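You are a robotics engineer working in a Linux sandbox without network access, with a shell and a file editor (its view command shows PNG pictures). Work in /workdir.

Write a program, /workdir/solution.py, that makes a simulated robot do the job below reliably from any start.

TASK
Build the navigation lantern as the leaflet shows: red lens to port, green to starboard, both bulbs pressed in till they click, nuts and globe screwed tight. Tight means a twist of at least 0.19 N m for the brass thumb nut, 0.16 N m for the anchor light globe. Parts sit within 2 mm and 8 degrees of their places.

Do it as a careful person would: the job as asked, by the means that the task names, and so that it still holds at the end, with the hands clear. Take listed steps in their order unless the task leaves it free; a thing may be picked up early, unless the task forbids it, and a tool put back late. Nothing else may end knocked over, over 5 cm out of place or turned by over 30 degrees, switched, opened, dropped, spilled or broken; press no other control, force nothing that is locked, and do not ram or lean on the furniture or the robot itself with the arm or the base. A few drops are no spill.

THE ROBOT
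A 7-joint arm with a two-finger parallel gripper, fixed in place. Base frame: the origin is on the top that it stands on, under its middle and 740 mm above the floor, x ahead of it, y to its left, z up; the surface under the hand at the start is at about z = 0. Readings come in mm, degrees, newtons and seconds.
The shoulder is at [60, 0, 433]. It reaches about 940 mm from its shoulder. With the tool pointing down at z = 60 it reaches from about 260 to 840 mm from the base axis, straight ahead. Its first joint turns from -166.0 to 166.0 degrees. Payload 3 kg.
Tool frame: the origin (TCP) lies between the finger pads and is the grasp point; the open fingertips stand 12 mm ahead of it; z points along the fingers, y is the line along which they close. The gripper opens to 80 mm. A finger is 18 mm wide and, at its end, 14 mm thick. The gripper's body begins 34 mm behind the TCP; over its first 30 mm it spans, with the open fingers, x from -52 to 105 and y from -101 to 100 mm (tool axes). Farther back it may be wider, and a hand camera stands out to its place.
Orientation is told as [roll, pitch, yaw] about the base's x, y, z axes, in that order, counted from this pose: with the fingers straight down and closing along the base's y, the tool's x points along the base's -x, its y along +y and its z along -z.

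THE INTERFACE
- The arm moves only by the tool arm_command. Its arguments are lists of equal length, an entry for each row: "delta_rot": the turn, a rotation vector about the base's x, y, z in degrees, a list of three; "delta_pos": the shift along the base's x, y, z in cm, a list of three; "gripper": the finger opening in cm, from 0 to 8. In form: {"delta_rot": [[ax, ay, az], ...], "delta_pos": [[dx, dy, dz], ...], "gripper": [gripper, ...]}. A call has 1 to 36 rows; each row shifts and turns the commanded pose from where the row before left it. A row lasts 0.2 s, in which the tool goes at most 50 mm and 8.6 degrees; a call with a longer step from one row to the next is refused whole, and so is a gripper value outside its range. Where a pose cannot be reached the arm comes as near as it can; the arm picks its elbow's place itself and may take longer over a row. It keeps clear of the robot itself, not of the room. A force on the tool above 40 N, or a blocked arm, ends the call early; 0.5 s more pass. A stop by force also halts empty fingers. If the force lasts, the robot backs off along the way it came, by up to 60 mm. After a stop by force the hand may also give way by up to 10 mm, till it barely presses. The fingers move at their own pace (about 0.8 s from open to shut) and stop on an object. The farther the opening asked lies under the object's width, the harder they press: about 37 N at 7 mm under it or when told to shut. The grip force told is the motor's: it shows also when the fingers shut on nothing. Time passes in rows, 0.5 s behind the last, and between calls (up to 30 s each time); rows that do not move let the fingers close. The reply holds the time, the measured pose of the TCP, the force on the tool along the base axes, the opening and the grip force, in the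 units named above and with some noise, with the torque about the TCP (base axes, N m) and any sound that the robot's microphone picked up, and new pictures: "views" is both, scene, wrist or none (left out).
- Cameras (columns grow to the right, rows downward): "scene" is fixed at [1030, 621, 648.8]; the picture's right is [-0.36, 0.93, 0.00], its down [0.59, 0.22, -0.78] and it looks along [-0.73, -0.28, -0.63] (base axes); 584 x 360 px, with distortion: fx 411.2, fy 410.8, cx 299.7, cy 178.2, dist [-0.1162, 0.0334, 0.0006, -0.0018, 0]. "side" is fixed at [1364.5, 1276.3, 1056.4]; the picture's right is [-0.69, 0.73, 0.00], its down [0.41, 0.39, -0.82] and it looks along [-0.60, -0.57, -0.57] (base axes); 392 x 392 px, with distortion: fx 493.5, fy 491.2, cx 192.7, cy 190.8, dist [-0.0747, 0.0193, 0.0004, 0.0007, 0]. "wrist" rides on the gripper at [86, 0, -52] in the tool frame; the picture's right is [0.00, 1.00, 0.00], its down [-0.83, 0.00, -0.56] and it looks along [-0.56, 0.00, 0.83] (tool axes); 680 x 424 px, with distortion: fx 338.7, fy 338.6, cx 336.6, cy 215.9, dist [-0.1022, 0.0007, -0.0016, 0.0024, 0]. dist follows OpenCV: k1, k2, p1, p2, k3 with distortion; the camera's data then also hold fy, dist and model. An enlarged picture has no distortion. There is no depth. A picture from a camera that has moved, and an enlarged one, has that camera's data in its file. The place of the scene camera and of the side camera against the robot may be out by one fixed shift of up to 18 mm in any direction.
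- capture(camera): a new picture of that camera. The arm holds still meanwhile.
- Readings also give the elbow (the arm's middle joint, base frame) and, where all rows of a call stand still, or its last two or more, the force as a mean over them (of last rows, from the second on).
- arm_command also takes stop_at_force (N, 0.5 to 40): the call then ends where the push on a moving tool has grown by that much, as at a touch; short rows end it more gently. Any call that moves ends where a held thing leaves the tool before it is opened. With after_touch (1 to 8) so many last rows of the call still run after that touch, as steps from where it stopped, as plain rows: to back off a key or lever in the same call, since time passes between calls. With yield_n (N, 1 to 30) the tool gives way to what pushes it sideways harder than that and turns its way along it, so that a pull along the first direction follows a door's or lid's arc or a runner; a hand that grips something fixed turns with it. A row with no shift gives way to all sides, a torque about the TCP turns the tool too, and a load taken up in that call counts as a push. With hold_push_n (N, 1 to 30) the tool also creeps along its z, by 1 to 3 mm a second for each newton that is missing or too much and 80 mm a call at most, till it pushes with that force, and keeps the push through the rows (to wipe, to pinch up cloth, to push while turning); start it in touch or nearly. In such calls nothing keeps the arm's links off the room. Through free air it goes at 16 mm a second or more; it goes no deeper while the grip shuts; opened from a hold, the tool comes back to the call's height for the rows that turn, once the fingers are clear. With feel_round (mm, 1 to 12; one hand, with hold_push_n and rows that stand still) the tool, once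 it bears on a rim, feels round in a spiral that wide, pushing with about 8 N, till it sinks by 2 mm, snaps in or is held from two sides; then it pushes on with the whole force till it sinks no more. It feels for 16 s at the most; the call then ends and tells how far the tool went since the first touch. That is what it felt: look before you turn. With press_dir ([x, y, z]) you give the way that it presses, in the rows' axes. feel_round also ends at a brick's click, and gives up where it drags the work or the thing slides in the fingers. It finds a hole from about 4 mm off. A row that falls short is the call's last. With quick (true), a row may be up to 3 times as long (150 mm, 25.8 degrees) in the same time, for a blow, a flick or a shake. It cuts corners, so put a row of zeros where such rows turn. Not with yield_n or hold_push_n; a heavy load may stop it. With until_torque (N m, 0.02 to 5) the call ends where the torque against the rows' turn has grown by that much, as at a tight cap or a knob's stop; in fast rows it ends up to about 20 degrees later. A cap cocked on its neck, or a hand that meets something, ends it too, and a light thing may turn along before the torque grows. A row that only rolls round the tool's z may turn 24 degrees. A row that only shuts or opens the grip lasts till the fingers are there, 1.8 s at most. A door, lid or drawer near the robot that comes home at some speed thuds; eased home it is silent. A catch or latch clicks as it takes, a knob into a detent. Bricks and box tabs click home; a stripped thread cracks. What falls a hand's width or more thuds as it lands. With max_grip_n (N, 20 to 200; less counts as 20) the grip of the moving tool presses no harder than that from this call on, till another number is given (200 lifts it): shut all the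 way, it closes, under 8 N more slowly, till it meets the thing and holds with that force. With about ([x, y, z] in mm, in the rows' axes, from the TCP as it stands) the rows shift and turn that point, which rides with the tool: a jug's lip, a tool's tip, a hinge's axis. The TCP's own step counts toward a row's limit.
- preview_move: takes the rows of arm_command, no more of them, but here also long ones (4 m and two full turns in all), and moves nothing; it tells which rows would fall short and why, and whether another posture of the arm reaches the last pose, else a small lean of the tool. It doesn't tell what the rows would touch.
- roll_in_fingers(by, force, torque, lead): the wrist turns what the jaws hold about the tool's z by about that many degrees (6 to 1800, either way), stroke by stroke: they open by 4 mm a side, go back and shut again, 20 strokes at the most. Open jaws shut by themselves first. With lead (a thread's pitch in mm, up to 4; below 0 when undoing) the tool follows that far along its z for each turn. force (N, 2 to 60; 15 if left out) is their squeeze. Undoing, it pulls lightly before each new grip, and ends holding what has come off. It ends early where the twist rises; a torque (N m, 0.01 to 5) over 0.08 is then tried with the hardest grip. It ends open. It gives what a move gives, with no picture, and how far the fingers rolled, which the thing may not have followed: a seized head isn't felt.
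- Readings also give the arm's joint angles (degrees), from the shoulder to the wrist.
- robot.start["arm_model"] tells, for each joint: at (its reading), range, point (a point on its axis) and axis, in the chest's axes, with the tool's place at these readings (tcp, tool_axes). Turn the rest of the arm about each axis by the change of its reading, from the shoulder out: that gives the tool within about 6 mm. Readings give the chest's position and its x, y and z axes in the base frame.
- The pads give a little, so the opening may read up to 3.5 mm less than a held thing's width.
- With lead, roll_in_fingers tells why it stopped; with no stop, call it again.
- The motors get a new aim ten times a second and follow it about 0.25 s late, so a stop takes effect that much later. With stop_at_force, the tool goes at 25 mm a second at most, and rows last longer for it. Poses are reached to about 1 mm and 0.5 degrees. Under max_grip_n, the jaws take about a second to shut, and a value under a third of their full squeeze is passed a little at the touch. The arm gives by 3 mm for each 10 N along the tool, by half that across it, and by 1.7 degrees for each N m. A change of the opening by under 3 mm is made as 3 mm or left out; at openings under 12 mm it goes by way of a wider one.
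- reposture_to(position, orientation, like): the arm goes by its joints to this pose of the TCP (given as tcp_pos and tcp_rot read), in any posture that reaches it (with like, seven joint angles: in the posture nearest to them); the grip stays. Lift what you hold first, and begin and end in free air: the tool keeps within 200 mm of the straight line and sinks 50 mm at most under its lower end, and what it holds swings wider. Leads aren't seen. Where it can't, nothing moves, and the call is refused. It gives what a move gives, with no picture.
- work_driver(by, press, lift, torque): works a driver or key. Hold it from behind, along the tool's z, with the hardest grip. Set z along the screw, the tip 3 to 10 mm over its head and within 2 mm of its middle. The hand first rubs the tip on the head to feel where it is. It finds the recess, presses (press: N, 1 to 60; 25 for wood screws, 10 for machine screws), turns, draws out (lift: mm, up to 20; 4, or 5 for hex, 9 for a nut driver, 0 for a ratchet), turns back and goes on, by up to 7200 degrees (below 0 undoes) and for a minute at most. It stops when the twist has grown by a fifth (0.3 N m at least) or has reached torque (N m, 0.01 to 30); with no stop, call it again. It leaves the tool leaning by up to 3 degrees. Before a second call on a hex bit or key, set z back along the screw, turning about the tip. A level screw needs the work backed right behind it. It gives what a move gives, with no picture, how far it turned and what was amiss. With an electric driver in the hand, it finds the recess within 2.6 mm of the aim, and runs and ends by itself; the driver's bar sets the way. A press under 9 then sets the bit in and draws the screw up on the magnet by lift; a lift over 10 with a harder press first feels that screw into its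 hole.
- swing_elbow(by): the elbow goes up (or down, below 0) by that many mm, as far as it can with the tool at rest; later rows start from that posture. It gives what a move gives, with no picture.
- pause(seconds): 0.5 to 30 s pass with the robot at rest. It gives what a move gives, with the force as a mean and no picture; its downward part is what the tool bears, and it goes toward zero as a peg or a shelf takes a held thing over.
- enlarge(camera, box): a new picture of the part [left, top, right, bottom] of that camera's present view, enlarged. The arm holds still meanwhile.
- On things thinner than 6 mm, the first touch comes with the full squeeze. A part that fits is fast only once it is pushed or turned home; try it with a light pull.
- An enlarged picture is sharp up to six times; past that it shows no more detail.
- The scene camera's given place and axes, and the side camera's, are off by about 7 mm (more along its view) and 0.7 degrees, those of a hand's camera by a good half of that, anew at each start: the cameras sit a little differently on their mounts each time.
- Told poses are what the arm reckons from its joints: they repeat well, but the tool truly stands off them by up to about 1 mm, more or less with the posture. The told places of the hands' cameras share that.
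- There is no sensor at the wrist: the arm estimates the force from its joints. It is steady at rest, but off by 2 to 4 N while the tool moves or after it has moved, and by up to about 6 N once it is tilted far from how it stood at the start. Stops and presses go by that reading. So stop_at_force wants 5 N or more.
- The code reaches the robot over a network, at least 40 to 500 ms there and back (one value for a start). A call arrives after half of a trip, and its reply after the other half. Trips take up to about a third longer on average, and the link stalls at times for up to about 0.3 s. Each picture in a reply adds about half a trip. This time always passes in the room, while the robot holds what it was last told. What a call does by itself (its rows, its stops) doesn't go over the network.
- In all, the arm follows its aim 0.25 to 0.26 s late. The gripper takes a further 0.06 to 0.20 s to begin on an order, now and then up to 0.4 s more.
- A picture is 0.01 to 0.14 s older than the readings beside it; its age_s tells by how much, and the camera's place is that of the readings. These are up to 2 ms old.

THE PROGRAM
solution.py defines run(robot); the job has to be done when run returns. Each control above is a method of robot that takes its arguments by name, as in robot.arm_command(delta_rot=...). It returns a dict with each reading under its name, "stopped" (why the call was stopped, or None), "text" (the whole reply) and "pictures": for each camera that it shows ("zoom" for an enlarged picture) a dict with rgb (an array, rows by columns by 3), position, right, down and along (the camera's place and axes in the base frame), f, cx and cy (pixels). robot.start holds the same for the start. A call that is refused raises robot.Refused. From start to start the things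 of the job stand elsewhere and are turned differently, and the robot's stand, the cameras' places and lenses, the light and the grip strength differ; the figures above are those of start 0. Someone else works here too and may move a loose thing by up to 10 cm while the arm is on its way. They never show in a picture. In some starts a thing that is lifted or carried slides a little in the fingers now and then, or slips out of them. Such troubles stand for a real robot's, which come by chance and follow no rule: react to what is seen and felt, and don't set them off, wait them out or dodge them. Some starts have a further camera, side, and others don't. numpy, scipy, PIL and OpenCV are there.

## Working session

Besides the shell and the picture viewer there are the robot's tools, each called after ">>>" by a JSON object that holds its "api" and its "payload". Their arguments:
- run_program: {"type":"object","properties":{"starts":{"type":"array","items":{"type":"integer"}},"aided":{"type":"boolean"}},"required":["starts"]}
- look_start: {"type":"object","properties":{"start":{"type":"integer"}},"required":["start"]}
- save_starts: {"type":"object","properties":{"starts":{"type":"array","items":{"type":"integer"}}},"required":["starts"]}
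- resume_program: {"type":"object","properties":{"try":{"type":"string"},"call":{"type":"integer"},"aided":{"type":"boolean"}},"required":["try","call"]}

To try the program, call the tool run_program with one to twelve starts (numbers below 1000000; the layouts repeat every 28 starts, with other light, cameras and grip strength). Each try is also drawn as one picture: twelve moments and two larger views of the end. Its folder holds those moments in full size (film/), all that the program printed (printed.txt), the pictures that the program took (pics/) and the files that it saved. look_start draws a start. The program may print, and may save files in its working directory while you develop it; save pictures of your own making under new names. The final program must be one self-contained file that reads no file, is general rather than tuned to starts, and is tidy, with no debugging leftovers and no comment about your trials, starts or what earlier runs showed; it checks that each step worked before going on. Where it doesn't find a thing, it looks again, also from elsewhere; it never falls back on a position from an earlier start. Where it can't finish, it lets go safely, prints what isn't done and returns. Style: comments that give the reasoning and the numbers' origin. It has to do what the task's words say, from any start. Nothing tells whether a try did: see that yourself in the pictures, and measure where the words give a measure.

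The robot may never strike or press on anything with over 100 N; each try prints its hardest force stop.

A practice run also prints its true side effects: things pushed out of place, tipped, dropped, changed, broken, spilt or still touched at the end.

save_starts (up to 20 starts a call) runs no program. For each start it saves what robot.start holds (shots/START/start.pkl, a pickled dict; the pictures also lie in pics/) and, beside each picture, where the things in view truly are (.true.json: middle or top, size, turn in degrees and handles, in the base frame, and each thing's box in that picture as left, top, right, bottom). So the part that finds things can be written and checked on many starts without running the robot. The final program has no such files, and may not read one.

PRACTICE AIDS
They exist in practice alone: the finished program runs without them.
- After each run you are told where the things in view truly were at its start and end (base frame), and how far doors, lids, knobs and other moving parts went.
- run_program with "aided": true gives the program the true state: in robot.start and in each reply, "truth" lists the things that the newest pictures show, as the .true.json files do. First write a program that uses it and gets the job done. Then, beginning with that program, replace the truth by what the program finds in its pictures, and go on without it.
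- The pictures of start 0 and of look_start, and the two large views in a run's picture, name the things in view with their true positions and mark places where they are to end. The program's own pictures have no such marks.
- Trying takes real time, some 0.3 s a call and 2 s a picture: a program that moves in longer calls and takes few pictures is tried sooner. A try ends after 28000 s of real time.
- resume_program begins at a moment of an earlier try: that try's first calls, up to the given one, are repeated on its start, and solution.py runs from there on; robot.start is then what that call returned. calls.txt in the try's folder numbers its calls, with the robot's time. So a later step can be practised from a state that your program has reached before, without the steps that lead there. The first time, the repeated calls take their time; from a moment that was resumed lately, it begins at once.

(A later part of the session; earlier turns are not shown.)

```bash
cd /workdir && wc -l src/*.py && cat src/80_job.py src/90_run.py
```

```text
   140 src/10_geom.py
   203 src/20_fit.py
   101 src/30_shapes.py
    96 src/35_kinds.py
   177 src/38_see.py
   158 src/40_arm.py
   318 src/50_plan.py
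   327 src/60_bench.py
   267 src/70_hand.py
   201 src/80_job.py
     8 src/90_run.py
    31 src/dev_log.py
  2027 total
# ---------------------------------------------------------------------------------------------
# The leaflet's steps
# ---------------------------------------------------------------------------------------------

# The task asks for 0.19 and 0.16 N m, and the torque reading errs by up to 0.1 N m.
TWIST = 0.35
NUT_PITCH, GLOBE_PITCH = 1.0, 3.0
# The seventh joint turns from -209 to 119 degrees: a stroke uses most of that.
STROKE_FROM, STROKE = -185.0, 280.0


def any_way_round(T):
    return [T @ pose(R=turn(Z, a)) for a in range(0, 360, 15)]


class Job(Hand):
    """Seats are given in the foot's frame."""

    def attempt(self, action, *arguments):
        """Does something, and after a trouble clears up and begins it again."""
        for tries in range(6):
            try:
                if tries:
                    self.recover()
                action(*arguments)
                return True
            except (Trouble, self.robot.Refused) as trouble:
                print("Trouble:", trouble)
        return False

    def leave(self, plan):
        """Lets go of a part that is in its seat, and counts it to the lantern."""
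        part = Part(self.held.kind, plan.target)
        self.let_go()
        self.mounted.append(part)
        self.rise(45)
        return part

    def sits(self, part):
        """Looks at a part on the lantern: how far it is from its seat, in mm and degrees."""
        shape = part.kind.shape
        view = self.look(around(part.middle(), shape.radius + 12))
        others = [(s, T) for s, T in self.lantern() if T is not part.T]
        T, support = max((self.fit([view], shape, raised(part.T, by), [1, 1, 2, 2, 2, 2], 3, others)
                          for by in (0, 4, 8)), key=lambda f: f[1])
        return T, support

    def slot_in(self, kind, seat, entry, home):
        plan = self.fetch(kind, self.foot @ seat[None])
        self.put_in(plan, entry, home)
        self.sits(self.leave(plan))

    def press_in(self, kind, seat):
        """Sets a bulb into its socket and presses it, harder each time, till it clicks."""
        arm = self.arm
        plan = self.fetch(kind, self.foot @ any_way_round(seat))
        arm.sounds.clear()
        home = self.put_in(plan, 13, 8)
        for force in (24, 30, 37):
            if "snap" in arm.sounds:
                break
            # The arm gives by 0.3 mm to the newton, so the aim has to lie that far under the seat.
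            arm.line(raised(home, -0.3 * force - 3), 1, stop_at_force=force, max_grip_n=force + 8)
            if not arm.stopped:
                arm.line(raised(arm.tool, 0.3 * arm.force[2]))
            self.still_held()
        if "snap" not in arm.sounds:
            raise Trouble(f"the {kind.name} does not click")
        self.sits(self.leave(plan))

    def over(self, point):
        """Goes 30 mm above a point on the lantern, with the fingers straight down."""
        T = np.array(any_way_round(pose(carry(self.foot, point) + 30 * Z, FINGERS_DOWN)))
        q, room = self.chain.solve(T)
        best = np.argmin(abs(q - self.arm.joints).max(1) + 100 * np.maximum(0, 5 - room))
        self.travel(T[best], q[best], self.ground())
        self.open_wide()

    def nut_gap(self, stud):
        """How far a nut stands above the deck, and the deck's pose, as this view has them."""
        deck = self.foot_in(self.look()) @ pose([0, 0, DECK_SEAT])
        view = self.look(np.vstack([around(carry(deck @ stud, [0, 0, 12]), 25), around(deck[:3, 3], 45)]))
        fits = []
        for gap in (0, 2.5, 5, 7.5):
            def nut(x):
                return deck @ twist(x[:6]) @ stud @ pose([0, 0, DECK_TOP - DECK_SEAT + gap + x[6]])

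            sightings = [self.sighting(view, DECK, lambda x: deck @ twist(x[:6]), [(NUT, nut(np.zeros(7)))]),
                         self.sighting(view, NUT, nut)]
            x = settle(sightings, [0.5, 0.5, 0.7, 1, 1, 0.5, 2], 3)
            fits.append((sightings[1].support, gap + x[6], deck @ twist(x[:6])))
        support, gap, deck = max(fits, key=lambda f: f[0])
        return support, gap, deck

    def onto_nut(self, stud):
        """Measures a nut's gap and lowers the open fingers round it; gives the gap."""
        arm = self.arm
        # From 17 mm over the deck the pads cover the knurl all the way down the stud.
        point = stud[:3, 3] + (DECK_TOP + 17) * Z
        self.over(point)
        support, gap, deck = self.nut_gap(stud)
        if support < 0.6:
            raise Trouble("no nut is to be seen on the stud")
        return gap, pose(carry(deck, point - DECK_SEAT * Z), arm.aim[:3, :3])

    def stroke(self, T, pitch, opening):
        """Winds the open hand back, grips, bears down by the stroke's share of the pitch, turns."""
        arm = self.arm
        back = STROKE_FROM - arm.joints[6] + heading((inv(T) @ arm.aim)[:3, 0])

        def rolled(start, by, sunk):
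            # A row that only rolls may turn 24 degrees.
            n = int(abs(by) / 23) + 1
            return [raised(T, -sunk) @ pose(R=turn(Z, start + by * k / n)) for k in range(1, n + 1)]

        sunk = pitch * STROKE / 360
        now = heading((inv(T) @ arm.aim)[:3, 0])
        wind = rolled(now, STROKE_FROM - arm.joints[6], 0)
        poses = [raised(arm.aim, T[2, 3] - arm.aim[2, 3])] + wind + [wind[-1], raised(wind[-1], -sunk)]
        poses += rolled(back, STROKE, sunk)
        poses.append(poses[-1])
        shut = len(poses) - len(wind) - 2
        if not arm.follow(poses, [opening] * (1 + len(wind)) + [0] * shut + [opening], max_grip_n=20):
            arm.grip(opening)
            return False
        return True

    def run_down(self, stud):
        """Spins a nut down to just over the deck: tightened alone, it would tip the deck."""
        for _ in range(6):
            gap, T = self.onto_nut(stud)
            if gap < 1.4:
                return
            self.arm.grip(34)
            if not self.arm.line(T, 5, stop_at_force=TOUCH):
                raise Trouble("the fingers don't get round the nut")
            for _ in range(round((gap - 0.8) / (NUT_PITCH * STROKE / 360))):
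                if not self.stroke(T, NUT_PITCH, 34):
                    break
        raise Trouble("the nut does not run down its stud")

    def start_nut(self, stud):
        plan = self.fetch(THUMB_NUT, self.foot @ any_way_round(raised(stud, DECK_TOP)))
        self.put_in(plan, 11, 10, feel=True)
        self.leave(plan)

    def tighten_nut(self, stud):
        arm, firm = self.arm, False
        for _ in range(5):
            gap, T = self.onto_nut(stud)
            if firm and gap < 0.8:
                return
            arm.grip(34, max_grip_n=200)
            if not arm.line(T, 5, stop_at_force=TOUCH):
                raise Trouble("the fingers don't get round the nut")
            firm = arm.tighten(360 * max(gap, 0) / NUT_PITCH + 360, NUT_PITCH, TWIST)
        raise Trouble("the nut does not get tight")

    def start_globe(self):
        plan = self.fetch(ANCHOR_GLOBE, self.foot @ any_way_round(pose([0, 0, DECK_TOP])))
        self.put_in(plan, 13, 11, feel=True)
        self.leave(plan)

    def tighten_globe(self):
        arm, globe, firm = self.arm, self.mounted[-1], False
        for _ in range(5):
            self.over([0, 0, DECK_TOP + 65])
            T, support = self.sits(globe)
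            gap = (T - globe.T)[2, 3]
            if firm and gap < 2:
                return
            arm.grip(64, max_grip_n=200)
            if not arm.line(pose(carry(T, [0, 0, 45]), arm.aim[:3, :3]), 5, stop_at_force=TOUCH):
                raise Trouble("the fingers don't get round the globe")
            firm = arm.tighten(360 * max(gap, 0) / GLOBE_PITCH + 360, GLOBE_PITCH, TWIST)
        raise Trouble("the globe does not get tight")

    def steps(self):
        """What the leaflet shows, in its order."""
        def lens(bearing):
            return pose([0, 0, FLOOR], turn(Z, bearing))

        places = ("bow", "port", "starboard")
        slot = RIM - FLOOR, 4
        yield "find the lantern's foot and its parts", self.orient
        yield "press the large bulb in", self.press_in, LARGE_BULB, pose([0, 0, FLOOR])
        yield "set the port screen in", self.slot_in, LIGHT_SCREEN, SLOTS[1], *slot
        yield "set the starboard screen in", self.slot_in, LIGHT_SCREEN, SLOTS[2], *slot
        yield "set the red lens in to port", self.slot_in, RED_LENS, lens(SECTOR / 2), *slot
        yield "set the green lens in to starboard", self.slot_in, GREEN_LENS, lens(-SECTOR / 2), *slot
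        yield "set the stern lens in", self.slot_in, STERN_LENS, lens(180), *slot
        yield "put the deck on", self.slot_in, LANTERN_DECK, pose([0, 0, DECK_SEAT]), 16, 3
        for place, stud in zip(places, STUDS):
            yield f"put the {place} nut on", self.start_nut, stud
            yield f"run the {place} nut down", self.run_down, stud
        for again in ("", " again, as the deck has settled"):
            for place, stud in zip(places, STUDS):
                yield f"tighten the {place} nut{again}", self.tighten_nut, stud
        yield "press the small bulb in", self.press_in, SMALL_BULB, pose([0, 0, DECK_TOP])
        yield "put the globe on", self.start_globe
        yield "screw the globe tight", self.tighten_globe
def run(robot):
    job = Job(robot)
    steps = list(job.steps())
    while steps and job.attempt(*steps[0][1:]):
        print("Done:", steps.pop(0)[0])
    if steps:
        print("Not done:", "; ".join(step[0] for step in steps))
    job.attempt(job.withdraw)
```

```bash
cd /workdir && cat src/70_hand.py src/40_arm.py
```

```text
# ---------------------------------------------------------------------------------------------
# Taking parts, carrying them and putting them in
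# ---------------------------------------------------------------------------------------------

GRIP = 30  # N: enough to push a part home, and short of the full squeeze
TOUCH = 8  # N: twice what the force reading errs while the arm moves


def apart(A, B, point=(0, 0, 0)):
    """How far two poses carry a point apart, and by how many degrees they differ."""
    return np.linalg.norm(carry(A, point) - carry(B, point)), np.linalg.norm(rotvec(inv(A) @ B))


def near(A, B, mm, degrees, point=(0, 0, 0)):
    return np.less(apart(A, B, point), (mm, degrees)).all()


class Hand(Bench):
    """Moves parts. held is the part in the fingers, with its pose in the tool's frame.

    A planner takes the ground, a kind, its pose and the possible picks, and gives a carry or None.
    """

    def __init__(self, robot):
        super().__init__(robot)
        self.held, self.held_width = None, 0.0

    def toward(self, seats):
        return lambda ground, kind, T, picks: choose_carry(self.chain, ground, self.foot, kind, T,
                                                           seats, picks)

    def away_from(self, point, distance):
        def planner(ground, kind, T, picks):
            spots, cost = free_spots(self.chain, ground, self.foot, carry(T, kind.shape.middle))
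            cost = cost + 10 * (np.linalg.norm((spots - point)[:, :2], axis=1) < distance)
            return next((option for rest in range(len(kind.rests)) for option in
                         set_downs(self.chain, ground, kind, picks, rest, spots, cost)), None)
        return planner

    def plan(self, part, planner, without=()):
        """A carry for a loose part, by a square grasp if there is one, and not one that failed."""
        ground = self.ground([part, *without])
        for askew in ((), (-15, 15, -30, 30, -45, 45)):
            picks = [p for p in list_picks(self.chain, ground, part.kind, part.T, askew)
                     if not any(near(part.T @ p.reach, T, 8, 20) for T in self.failed)]
            plan = picks and planner(ground, part.kind, part.T, picks)
            if plan:
                return plan
        return None

    def rise(self, by=HOVER):
        arm = self.arm
        if not arm.along(column(self.chain, arm.aim, arm.joints)[0][:int(by / 15) + 1], 20):
            raise Trouble(f"stopped on the way up: {arm.stopped}")

    def sink(self, T, q, slow, force=TOUCH):
        """Comes straight down to T, slowly for the last few mm; False if it touched on the way."""
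        arm = self.arm
        way = [U for U in column(self.chain, T, q)[0][:0:-1]
               if T[2, 3] + slow < U[2, 3] < arm.aim[2, 3] - 5]
        # The arm stops a quarter of a second late: at 1.5 mm a row that adds only 6 N.
        poses = arm.legs([arm.aim, *way, raised(T, slow)], 5) + arm.between(raised(T, slow), T, 1.5)
        return arm.follow(poses, stop_at_force=force)

    def approach(self, part, planner, plan):
        """Brings the hand over a part and looks again; gives the part and the carry for it."""
        kind = part.kind
        for _ in range(4):
            self.travel(*above(self.chain, part.T @ plan.reach, plan.pick_q, HOVER), self.ground())
            self.open_wide()
            former, self.lost = part, part.middle()
            found = self.notice(self.look(around(former.middle(), kind.shape.radius + 25)), former)
            if former in self.loose:
                return former, plan
            found = [p for p in found if p.kind is kind]
            if not found:
                break
            part = min(found, key=lambda p: np.linalg.norm(p.middle() - former.middle()))
            if kind.turned:
                part.T = part.T @ pose(R=turn(Z, heading((inv(part.T) @ former.T)[:3, 0])))
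            if near(part.T, former.T, 3, 6, kind.shape.middle):
                return part, plan
            part.T = kind.levelled(part.T)
            plan = self.plan(part, planner)
            if plan is None:
                break
        raise Trouble(f"the {kind.name} is no longer as it was seen")

    def take(self, part, planner, plan):
        """Grips a loose part and lifts it; gives the carry."""
        arm = self.arm
        part, plan = self.approach(part, planner, plan)
        reach = part.T @ plan.reach
        self.failed.append(reach)
        arm.grip(plan.opening)
        self.sink(raised(reach, -1.5 * plan.touch), plan.pick_q, 6 if plan.touch else 1)
        if arm.tool[2, 3] - reach[2, 3] > 3 or arm.short:
            raise Trouble(f"the hand was stopped on its way down to the {part.kind.name}")
        arm.grip(0, max_grip_n=GRIP)
        if abs(arm.width - plan.width) > 3:
            arm.grip(plan.opening)
            raise Trouble(f"the fingers did not shut on the {part.kind.name}")
        self.failed.pop()
        self.loose.remove(part)
        self.held, self.held_width, self.lost = Part(part.kind, inv(plan.grasp)), arm.width, None
        self.rise()
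        return plan

    def holding(self):
        return self.held is not None and self.arm.width > max(2, 0.6 * self.held_width)

    def still_held(self):
        if not self.holding():
            raise Trouble(f"the {self.held.kind.name} has left the fingers")

    def inspect(self):
        """Measures how the held part sits in the fingers."""
        self.still_held()
        shape, T = self.held.kind.shape, self.held.T
        view = self.look(around(carry(self.arm.tool @ T, shape.middle), shape.radius + 5))

        def fit(start, spread, reach):
            sighting = self.sighting(view, shape, lambda x: view.tool @ twist(x) @ start)
            x = settle([sighting], spread, reach)
            return twist(x) @ start, sighting.support * min(1, sighting.seen / 60)

        # The pads centre the part and square it; it is free to slide along them and to swing.
        best = fit(T, [2, 0.7, 1, 0.3, 2, 1], 3)
        if best[1] < 0.8:
            down = -view.tool[2, :3] * (1, 0, 1)
            slid = max((fit(pose(down * by, turn(Y, swing)) @ T, [3, 0.7, 3, 1, 6, 3], 5)
                        for by in (0, 4, 8) for swing in range(-24, 25, 12)), key=lambda f: f[1])
            if slid[1] > best[1] + 0.12:
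                best = slid
        if best[1] > 0.55:
            self.held.T = best[0]
        return best[1]

    def replan(self, planner):
        """A carry for the held part as it sits in the fingers now."""
        kind, grasp = self.held.kind, inv(self.held.T)
        final = kind.fits(grasp, self.held_width)
        pick = Carry(0, grasp, grasp, 0, self.held_width, False, self.arm.joints, final)
        state = self.ground(), kind, self.arm.aim @ self.held.T, [pick]
        plan = planner(*state) or self.away_from(self.foot[:3, 3], 0)(*state)
        if plan is None:
            raise Trouble(f"no place to put the {kind.name} down")
        return plan

    def bring(self, planner, plan):
        """Carries the held part over its target; gives the carry as it stands by then."""
        kind, ground = self.held.kind, self.ground()
        self.inspect()
        for _ in range(4):
            if plan is None or not near(inv(plan.grasp), self.held.T, 4, 6):
                plan = self.replan(planner)
            # Its lower end stays 14 mm over all that is near its way down.
            cloud = carry(plan.target, kind.cloud)
            rise = ground.height(cloud, 14).max() + 14 - cloud[:, 2].min()
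            self.travel(*above(self.chain, plan.put, plan.put_q, max(rise, 30)), ground,
                        carry(self.held.T, kind.cloud[::4]))
            self.inspect()
            if near(inv(plan.grasp), self.held.T, 4, 6):
                return plan
        raise Trouble(f"the {kind.name} keeps sliding in the fingers")

    def let_go(self):
        self.arm.grip(release_for(self.held_width))
        self.held = None

    def set_down(self, plan):
        """Lowers the held part till it touches the board, and leaves it there."""
        arm, kind = self.arm, self.held.kind
        tool = plan.target @ inv(self.held.T) if plan.target[2, 2] > 0.9 else plan.put
        self.sink(raised(tool, -4), plan.put_q, 9, 6)
        self.still_held()
        if arm.tool[2, 3] - tool[2, 3] > 5:
            raise Trouble(f"the {kind.name} met something above the board")
        self.let_go()
        self.loose.append(Part(kind, plan.target))
        self.rise()

    def make_room(self, part, planner):
        """Sets aside the neighbour that keeps the hand from a part, the tallest first."""
        others = [p for p in self.loose if 0 < np.linalg.norm(p.middle() - part.middle()) < 230]
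        others.sort(key=lambda p: -p.middle()[2])
        aside = self.away_from(part.middle(), 230)
        for other in others if self.plan(part, planner, others) else []:
            plan = self.plan(other, aside)
            if plan and (other is others[-1] or self.plan(part, planner, [other])):
                return self.set_down(self.bring(aside, self.take(other, aside, plan)))
        self.failed.append(pose(part.middle()))
        raise Trouble(f"the hand can't get at the {part.kind.name}")

    def fetch(self, kind, seats):
        """Brings a part of this kind over one of the seats, held so that it can go in."""
        planner = self.toward(seats)
        for _ in range(7):
            part = self.find(kind)
            plan = self.plan(part, planner)
            if plan is None:
                self.make_room(part, planner)
                continue
            plan = self.bring(planner, self.take(part, planner, plan))
            if plan.final:
                return plan
            self.set_down(plan)
        raise Trouble(f"the {kind.name} never came to stand where it can be taken")

    def steer(self, T):
        """Comes down to T till the arm reads it within 0.3 mm sideways; gives the aim's offset.

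        The joints stick a little, and come to rest otherwise after each small move up and down.
        """
        arm, offset = self.arm, np.zeros(3)
        for _ in range(4):
            miss = (arm.tool - T)[:3, 3] * (1, 1, 0)
            if np.linalg.norm(miss) < 0.3:
                break
            offset -= 0.5 * miss
            arm.follow([shifted(T, offset + 4 * Z), shifted(T, offset + 2 * Z), shifted(T, offset)])
        return offset

    def put_in(self, plan, entry, home, feel=False):
        """Lowers the held part into its seat; gives the tool's pose for the part fully home.

        The part meets the seat's rim entry mm above that pose, and is in when under home mm.
        With feel, it has to be felt held from the sides as well.
        """
        arm, kind, top = self.arm, self.held.kind, self.arm.aim[2, 3]
        for _ in range(3):
            foot = self.foot_in(self.look(), [(kind.shape, arm.tool @ self.held.T)])
            tool = foot @ inv(self.foot) @ plan.target @ inv(self.held.T)
            over, offset = raised(tool, entry + 3), 0
            arm.line(raised(tool, top - tool[2, 3]))
            if arm.line(over, 5, stop_at_force=TOUCH):
                offset = self.steer(over)
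                arm.line(shifted(tool, offset - 3 * Z), 1.5, stop_at_force=TOUCH)
            felt = not feel
            for _ in range(3):
                self.still_held()
                height = arm.tool[2, 3] - tool[2, 3]
                if height < home and felt:
                    return shifted(arm.tool, -height * Z)
                arm.follow([arm.aim] * 2, hold_push_n=TOUCH, feel_round=2.5)
                felt = felt or "sank" in (arm.stopped or "")
                if arm.tool[2, 3] - tool[2, 3] > max(home, height - 1.5):
                    break
            arm.line(raised(arm.aim, top - arm.aim[2, 3]), 10)
            self.inspect()
        raise Trouble(f"the {kind.name} does not go into its place")

    def recover(self):
        """After a trouble: frees the hand, and sets down what it still holds."""
        arm = self.arm
        if self.held and not self.holding():
            self.held, self.lost = None, np.r_[arm.tool[:2, 3], 20]
        if arm.aim[2, 3] < STUD_TOP + HOVER:
            self.rise()
        if self.held:
            self.notice(self.look(), hiding=[(self.held.kind.shape, arm.tool @ self.held.T)])
            aside = self.away_from(arm.tool[:3, 3], 50)
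            self.set_down(self.bring(aside, None))

    def withdraw(self):
        self.recover()
        self.rise(150)
# ---------------------------------------------------------------------------------------------
# The arm
# ---------------------------------------------------------------------------------------------

class Trouble(Exception):
    """A step did not work; the message says what was seen or felt."""


def told_pose(reading):
    R = Rotation.from_euler("xyz", reading["tcp_rot"], degrees=True).as_matrix()
    return pose(reading["tcp_pos"], R @ FINGERS_DOWN)


class Chain:
    """The arm's joints, for many postures at once."""

    def __init__(self, start):
        model = start["arm_model"]
        chest = pose(start["chest position"], np.transpose(start["chest axes"]))
        self.at = np.array(model["at"])
        self.low, self.high = np.transpose(model["range"])
        self.points = carry(chest, model["point"])
        self.axes = unit(np.array(model["axis"]) @ chest[:3, :3].T)
        self.tool = chest @ pose(model["tcp"], Rotation.from_matrix(
            np.transpose(model["tool_axes"])).as_matrix())
        self.cross = np.array([np.cross(np.eye(3), a) for a in self.axes])

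    def forward(self, q):
        """For postures q: a point on each joint's axis, the axes, and the tool's pose."""
        a = np.radians(q - self.at)[..., None, None]
        turns = np.eye(3) + np.sin(a) * self.cross + (1 - np.cos(a)) * (self.cross @ self.cross)
        R, t = np.tile(np.eye(3), (len(q), 1, 1)), np.zeros((len(q), 3))
        points, axes = [], []
        for j in range(7):
            points.append(R @ self.points[j] + t)
            axes.append(R @ self.axes[j])
            R = R @ turns[:, j]
            t = points[-1] - R @ self.points[j]
        T = np.tile(np.eye(4), (len(q), 1, 1))
        T[:, :3, :3], T[:, :3, 3] = R, t
        return np.stack(points, 1), np.stack(axes, 1), T @ self.tool

    def solve(self, T, seed=None):
        """Elbow-up postures for tool poses T, and the degrees left to the nearest joint limit.

        The third joint stays at zero, so a pose has one posture and its path can be foreseen.
        """
        T = np.reshape(T, (-1, 4, 4))
        if seed is None:
            wrist = T[:, :3, 3] - 200 * T[:, :3, 2] - self.points[0]
            q = np.tile([0.0, 15, 0, 125, 0, 45, 0], (len(T), 1))
            q[:, 0] = heading(wrist.T)
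            down = Rotation.from_matrix(T[:, :3, :3] @ FINGERS_DOWN).as_quat()
            q[:, 6] = q[:, 0] - 2 * np.degrees(np.arctan2(down[:, 2], down[:, 3]))
        else:
            q = np.array(np.broadcast_to(seed, (len(T), 7)))
        free, busy = [0, 1, 3, 4, 5, 6], np.arange(len(T))
        for _ in range(25):
            points, axes, now = self.forward(q[busy])
            off = Rotation.from_matrix(T[busy, :3, :3] @ now[:, :3, :3].transpose(0, 2, 1))
            # A radian counts as 300 mm, about the distance from the wrist to the fingers.
            miss = np.c_[T[busy, :3, 3] - now[:, :3, 3], 300 * off.as_rotvec()]
            far = np.linalg.norm(miss, axis=1) > 0.3
            J = np.concatenate([np.cross(axes, now[:, None, :3, 3] - points), 300 * axes], 2)
            busy, J, miss = busy[far], J[far][:, free], miss[far]
            if not len(busy):
                break
            step = np.linalg.solve(J @ J.transpose(0, 2, 1) + 60 * np.eye(6), J @ miss[..., None])
            step = np.degrees(step[..., 0])
            q[np.ix_(busy, free)] += step / np.maximum(1, np.abs(step).max(1) / 25)[:, None]
        middle = (self.low + self.high) / 2
        q = middle + wrap(q - middle)
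        # The elbow loses its leverage when nearly straight, and a forearm rolled far over would
        # flip the wrist on the way there.
        low = np.maximum(self.low, [-180, -90, -180, 35, -115, -30, -360])
        high = np.minimum(self.high, [180, 90, 180, 180, 115, 180, 360])
        room = np.minimum(q - low, high - q).min(1)
        room[busy] = -99
        return q, room


class Arm:
    """The robot's controls, in poses. Rows add to the commanded pose, so that is kept as aim."""

    def __init__(self, robot):
        self.robot = robot
        self.chain = Chain(robot.start)
        self.sounds = []
        self.note(robot.start)
        self.aim, self.opening = self.tool, self.width

    def note(self, reply):
        self.reply = reply
        if reply.get("heard"):
            self.sounds.append(reply["heard"])
        self.short = reply.get("out of reach, approached as far as the arm can")
        self.stopped = reply["stopped"] or self.short
        self.tool, self.joints = told_pose(reply), np.array(reply["joint angles"])
        self.width, self.force = reply["width"], np.array(reply["wrist_force"])
        self.torque = np.array(reply["wrist_torque"])
        return reply

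    def jump(self, T, q, splits=3):
        """Goes by the joints to pose T in posture q; a way that is refused is taken in halves."""
        angles = Rotation.from_matrix(T[:3, :3] @ FINGERS_DOWN).as_euler("xyz", degrees=True)
        try:
            self.note(self.robot.reposture_to(position=T[:3, 3].tolist(),
                                              orientation=angles.tolist(), like=q.tolist()))
        except self.robot.Refused as refusal:
            if not splits:
                raise Trouble(f"the arm can't go there: {refusal}")
            half = (self.joints + q) / 2
            return (self.jump(self.chain.forward(half[None])[2][0], half, splits - 1)
                    and self.jump(T, q, splits - 1))
        self.aim = self.tool if self.stopped else T
        return not self.stopped

    def follow(self, poses, openings=None, **options):
        """Takes the aim through these poses, a row for each; False if the robot stopped early."""
        openings = openings or [self.opening] * len(poses)
        for k in range(0, len(poses), 36):
            steps = list(zip([self.aim] + poses[k:k + 35], poses[k:k + 36]))
            self.note(self.robot.arm_command(
                delta_pos=[((b - a)[:3, 3] / 10).tolist() for a, b in steps],
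                delta_rot=[rotvec(b[:3, :3] @ a[:3, :3].T).tolist() for a, b in steps],
                gripper=[float(w) / 10 for w in openings[k:k + 36]], **options))
            self.opening = openings[k:k + 36][-1]
            self.aim = self.tool if self.stopped or "hold_push_n" in options else steps[-1][1]
            if self.stopped:
                return False
        return True

    def between(self, A, B, step):
        shift, swing = (B - A)[:3, 3], rotvec(B[:3, :3] @ A[:3, :3].T)
        n = int(max(np.linalg.norm(shift) / step, np.linalg.norm(swing) / 8)) + 1
        return [pose(A[:3, 3] + shift * k / n, turn(swing, k / n) @ A[:3, :3])
                for k in range(1, n + 1)]

    def line(self, T, step=25.0, **options):
        """Goes straight to T, by step mm a row at most."""
        return self.follow(self.between(self.aim, T, step), **options)

    def legs(self, poses, step):
        return [T for leg in zip(poses, poses[1:]) for T in self.between(*leg, step)]

    def along(self, poses, step=35.0):
        """Goes from the first of these close poses to the last, by every second one."""
        return self.follow(self.legs(poses[:-1:2] + poses[-1:], step))

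    def grip(self, opening, **options):
        return self.follow([self.aim], [np.clip(opening, 0, 80)], **options)

    def tighten(self, by, pitch, torque):
        """Screws what is between the fingers in; True if the twist rose. The fingers end open."""
        self.note(self.robot.roll_in_fingers(by=float(min(by, 1800)), lead=pitch, force=30,
                                             torque=torque))
        self.aim, self.opening = self.tool, self.width
        return any(words in (self.stopped or "") for words in ("torque asked", "too hard"))
```

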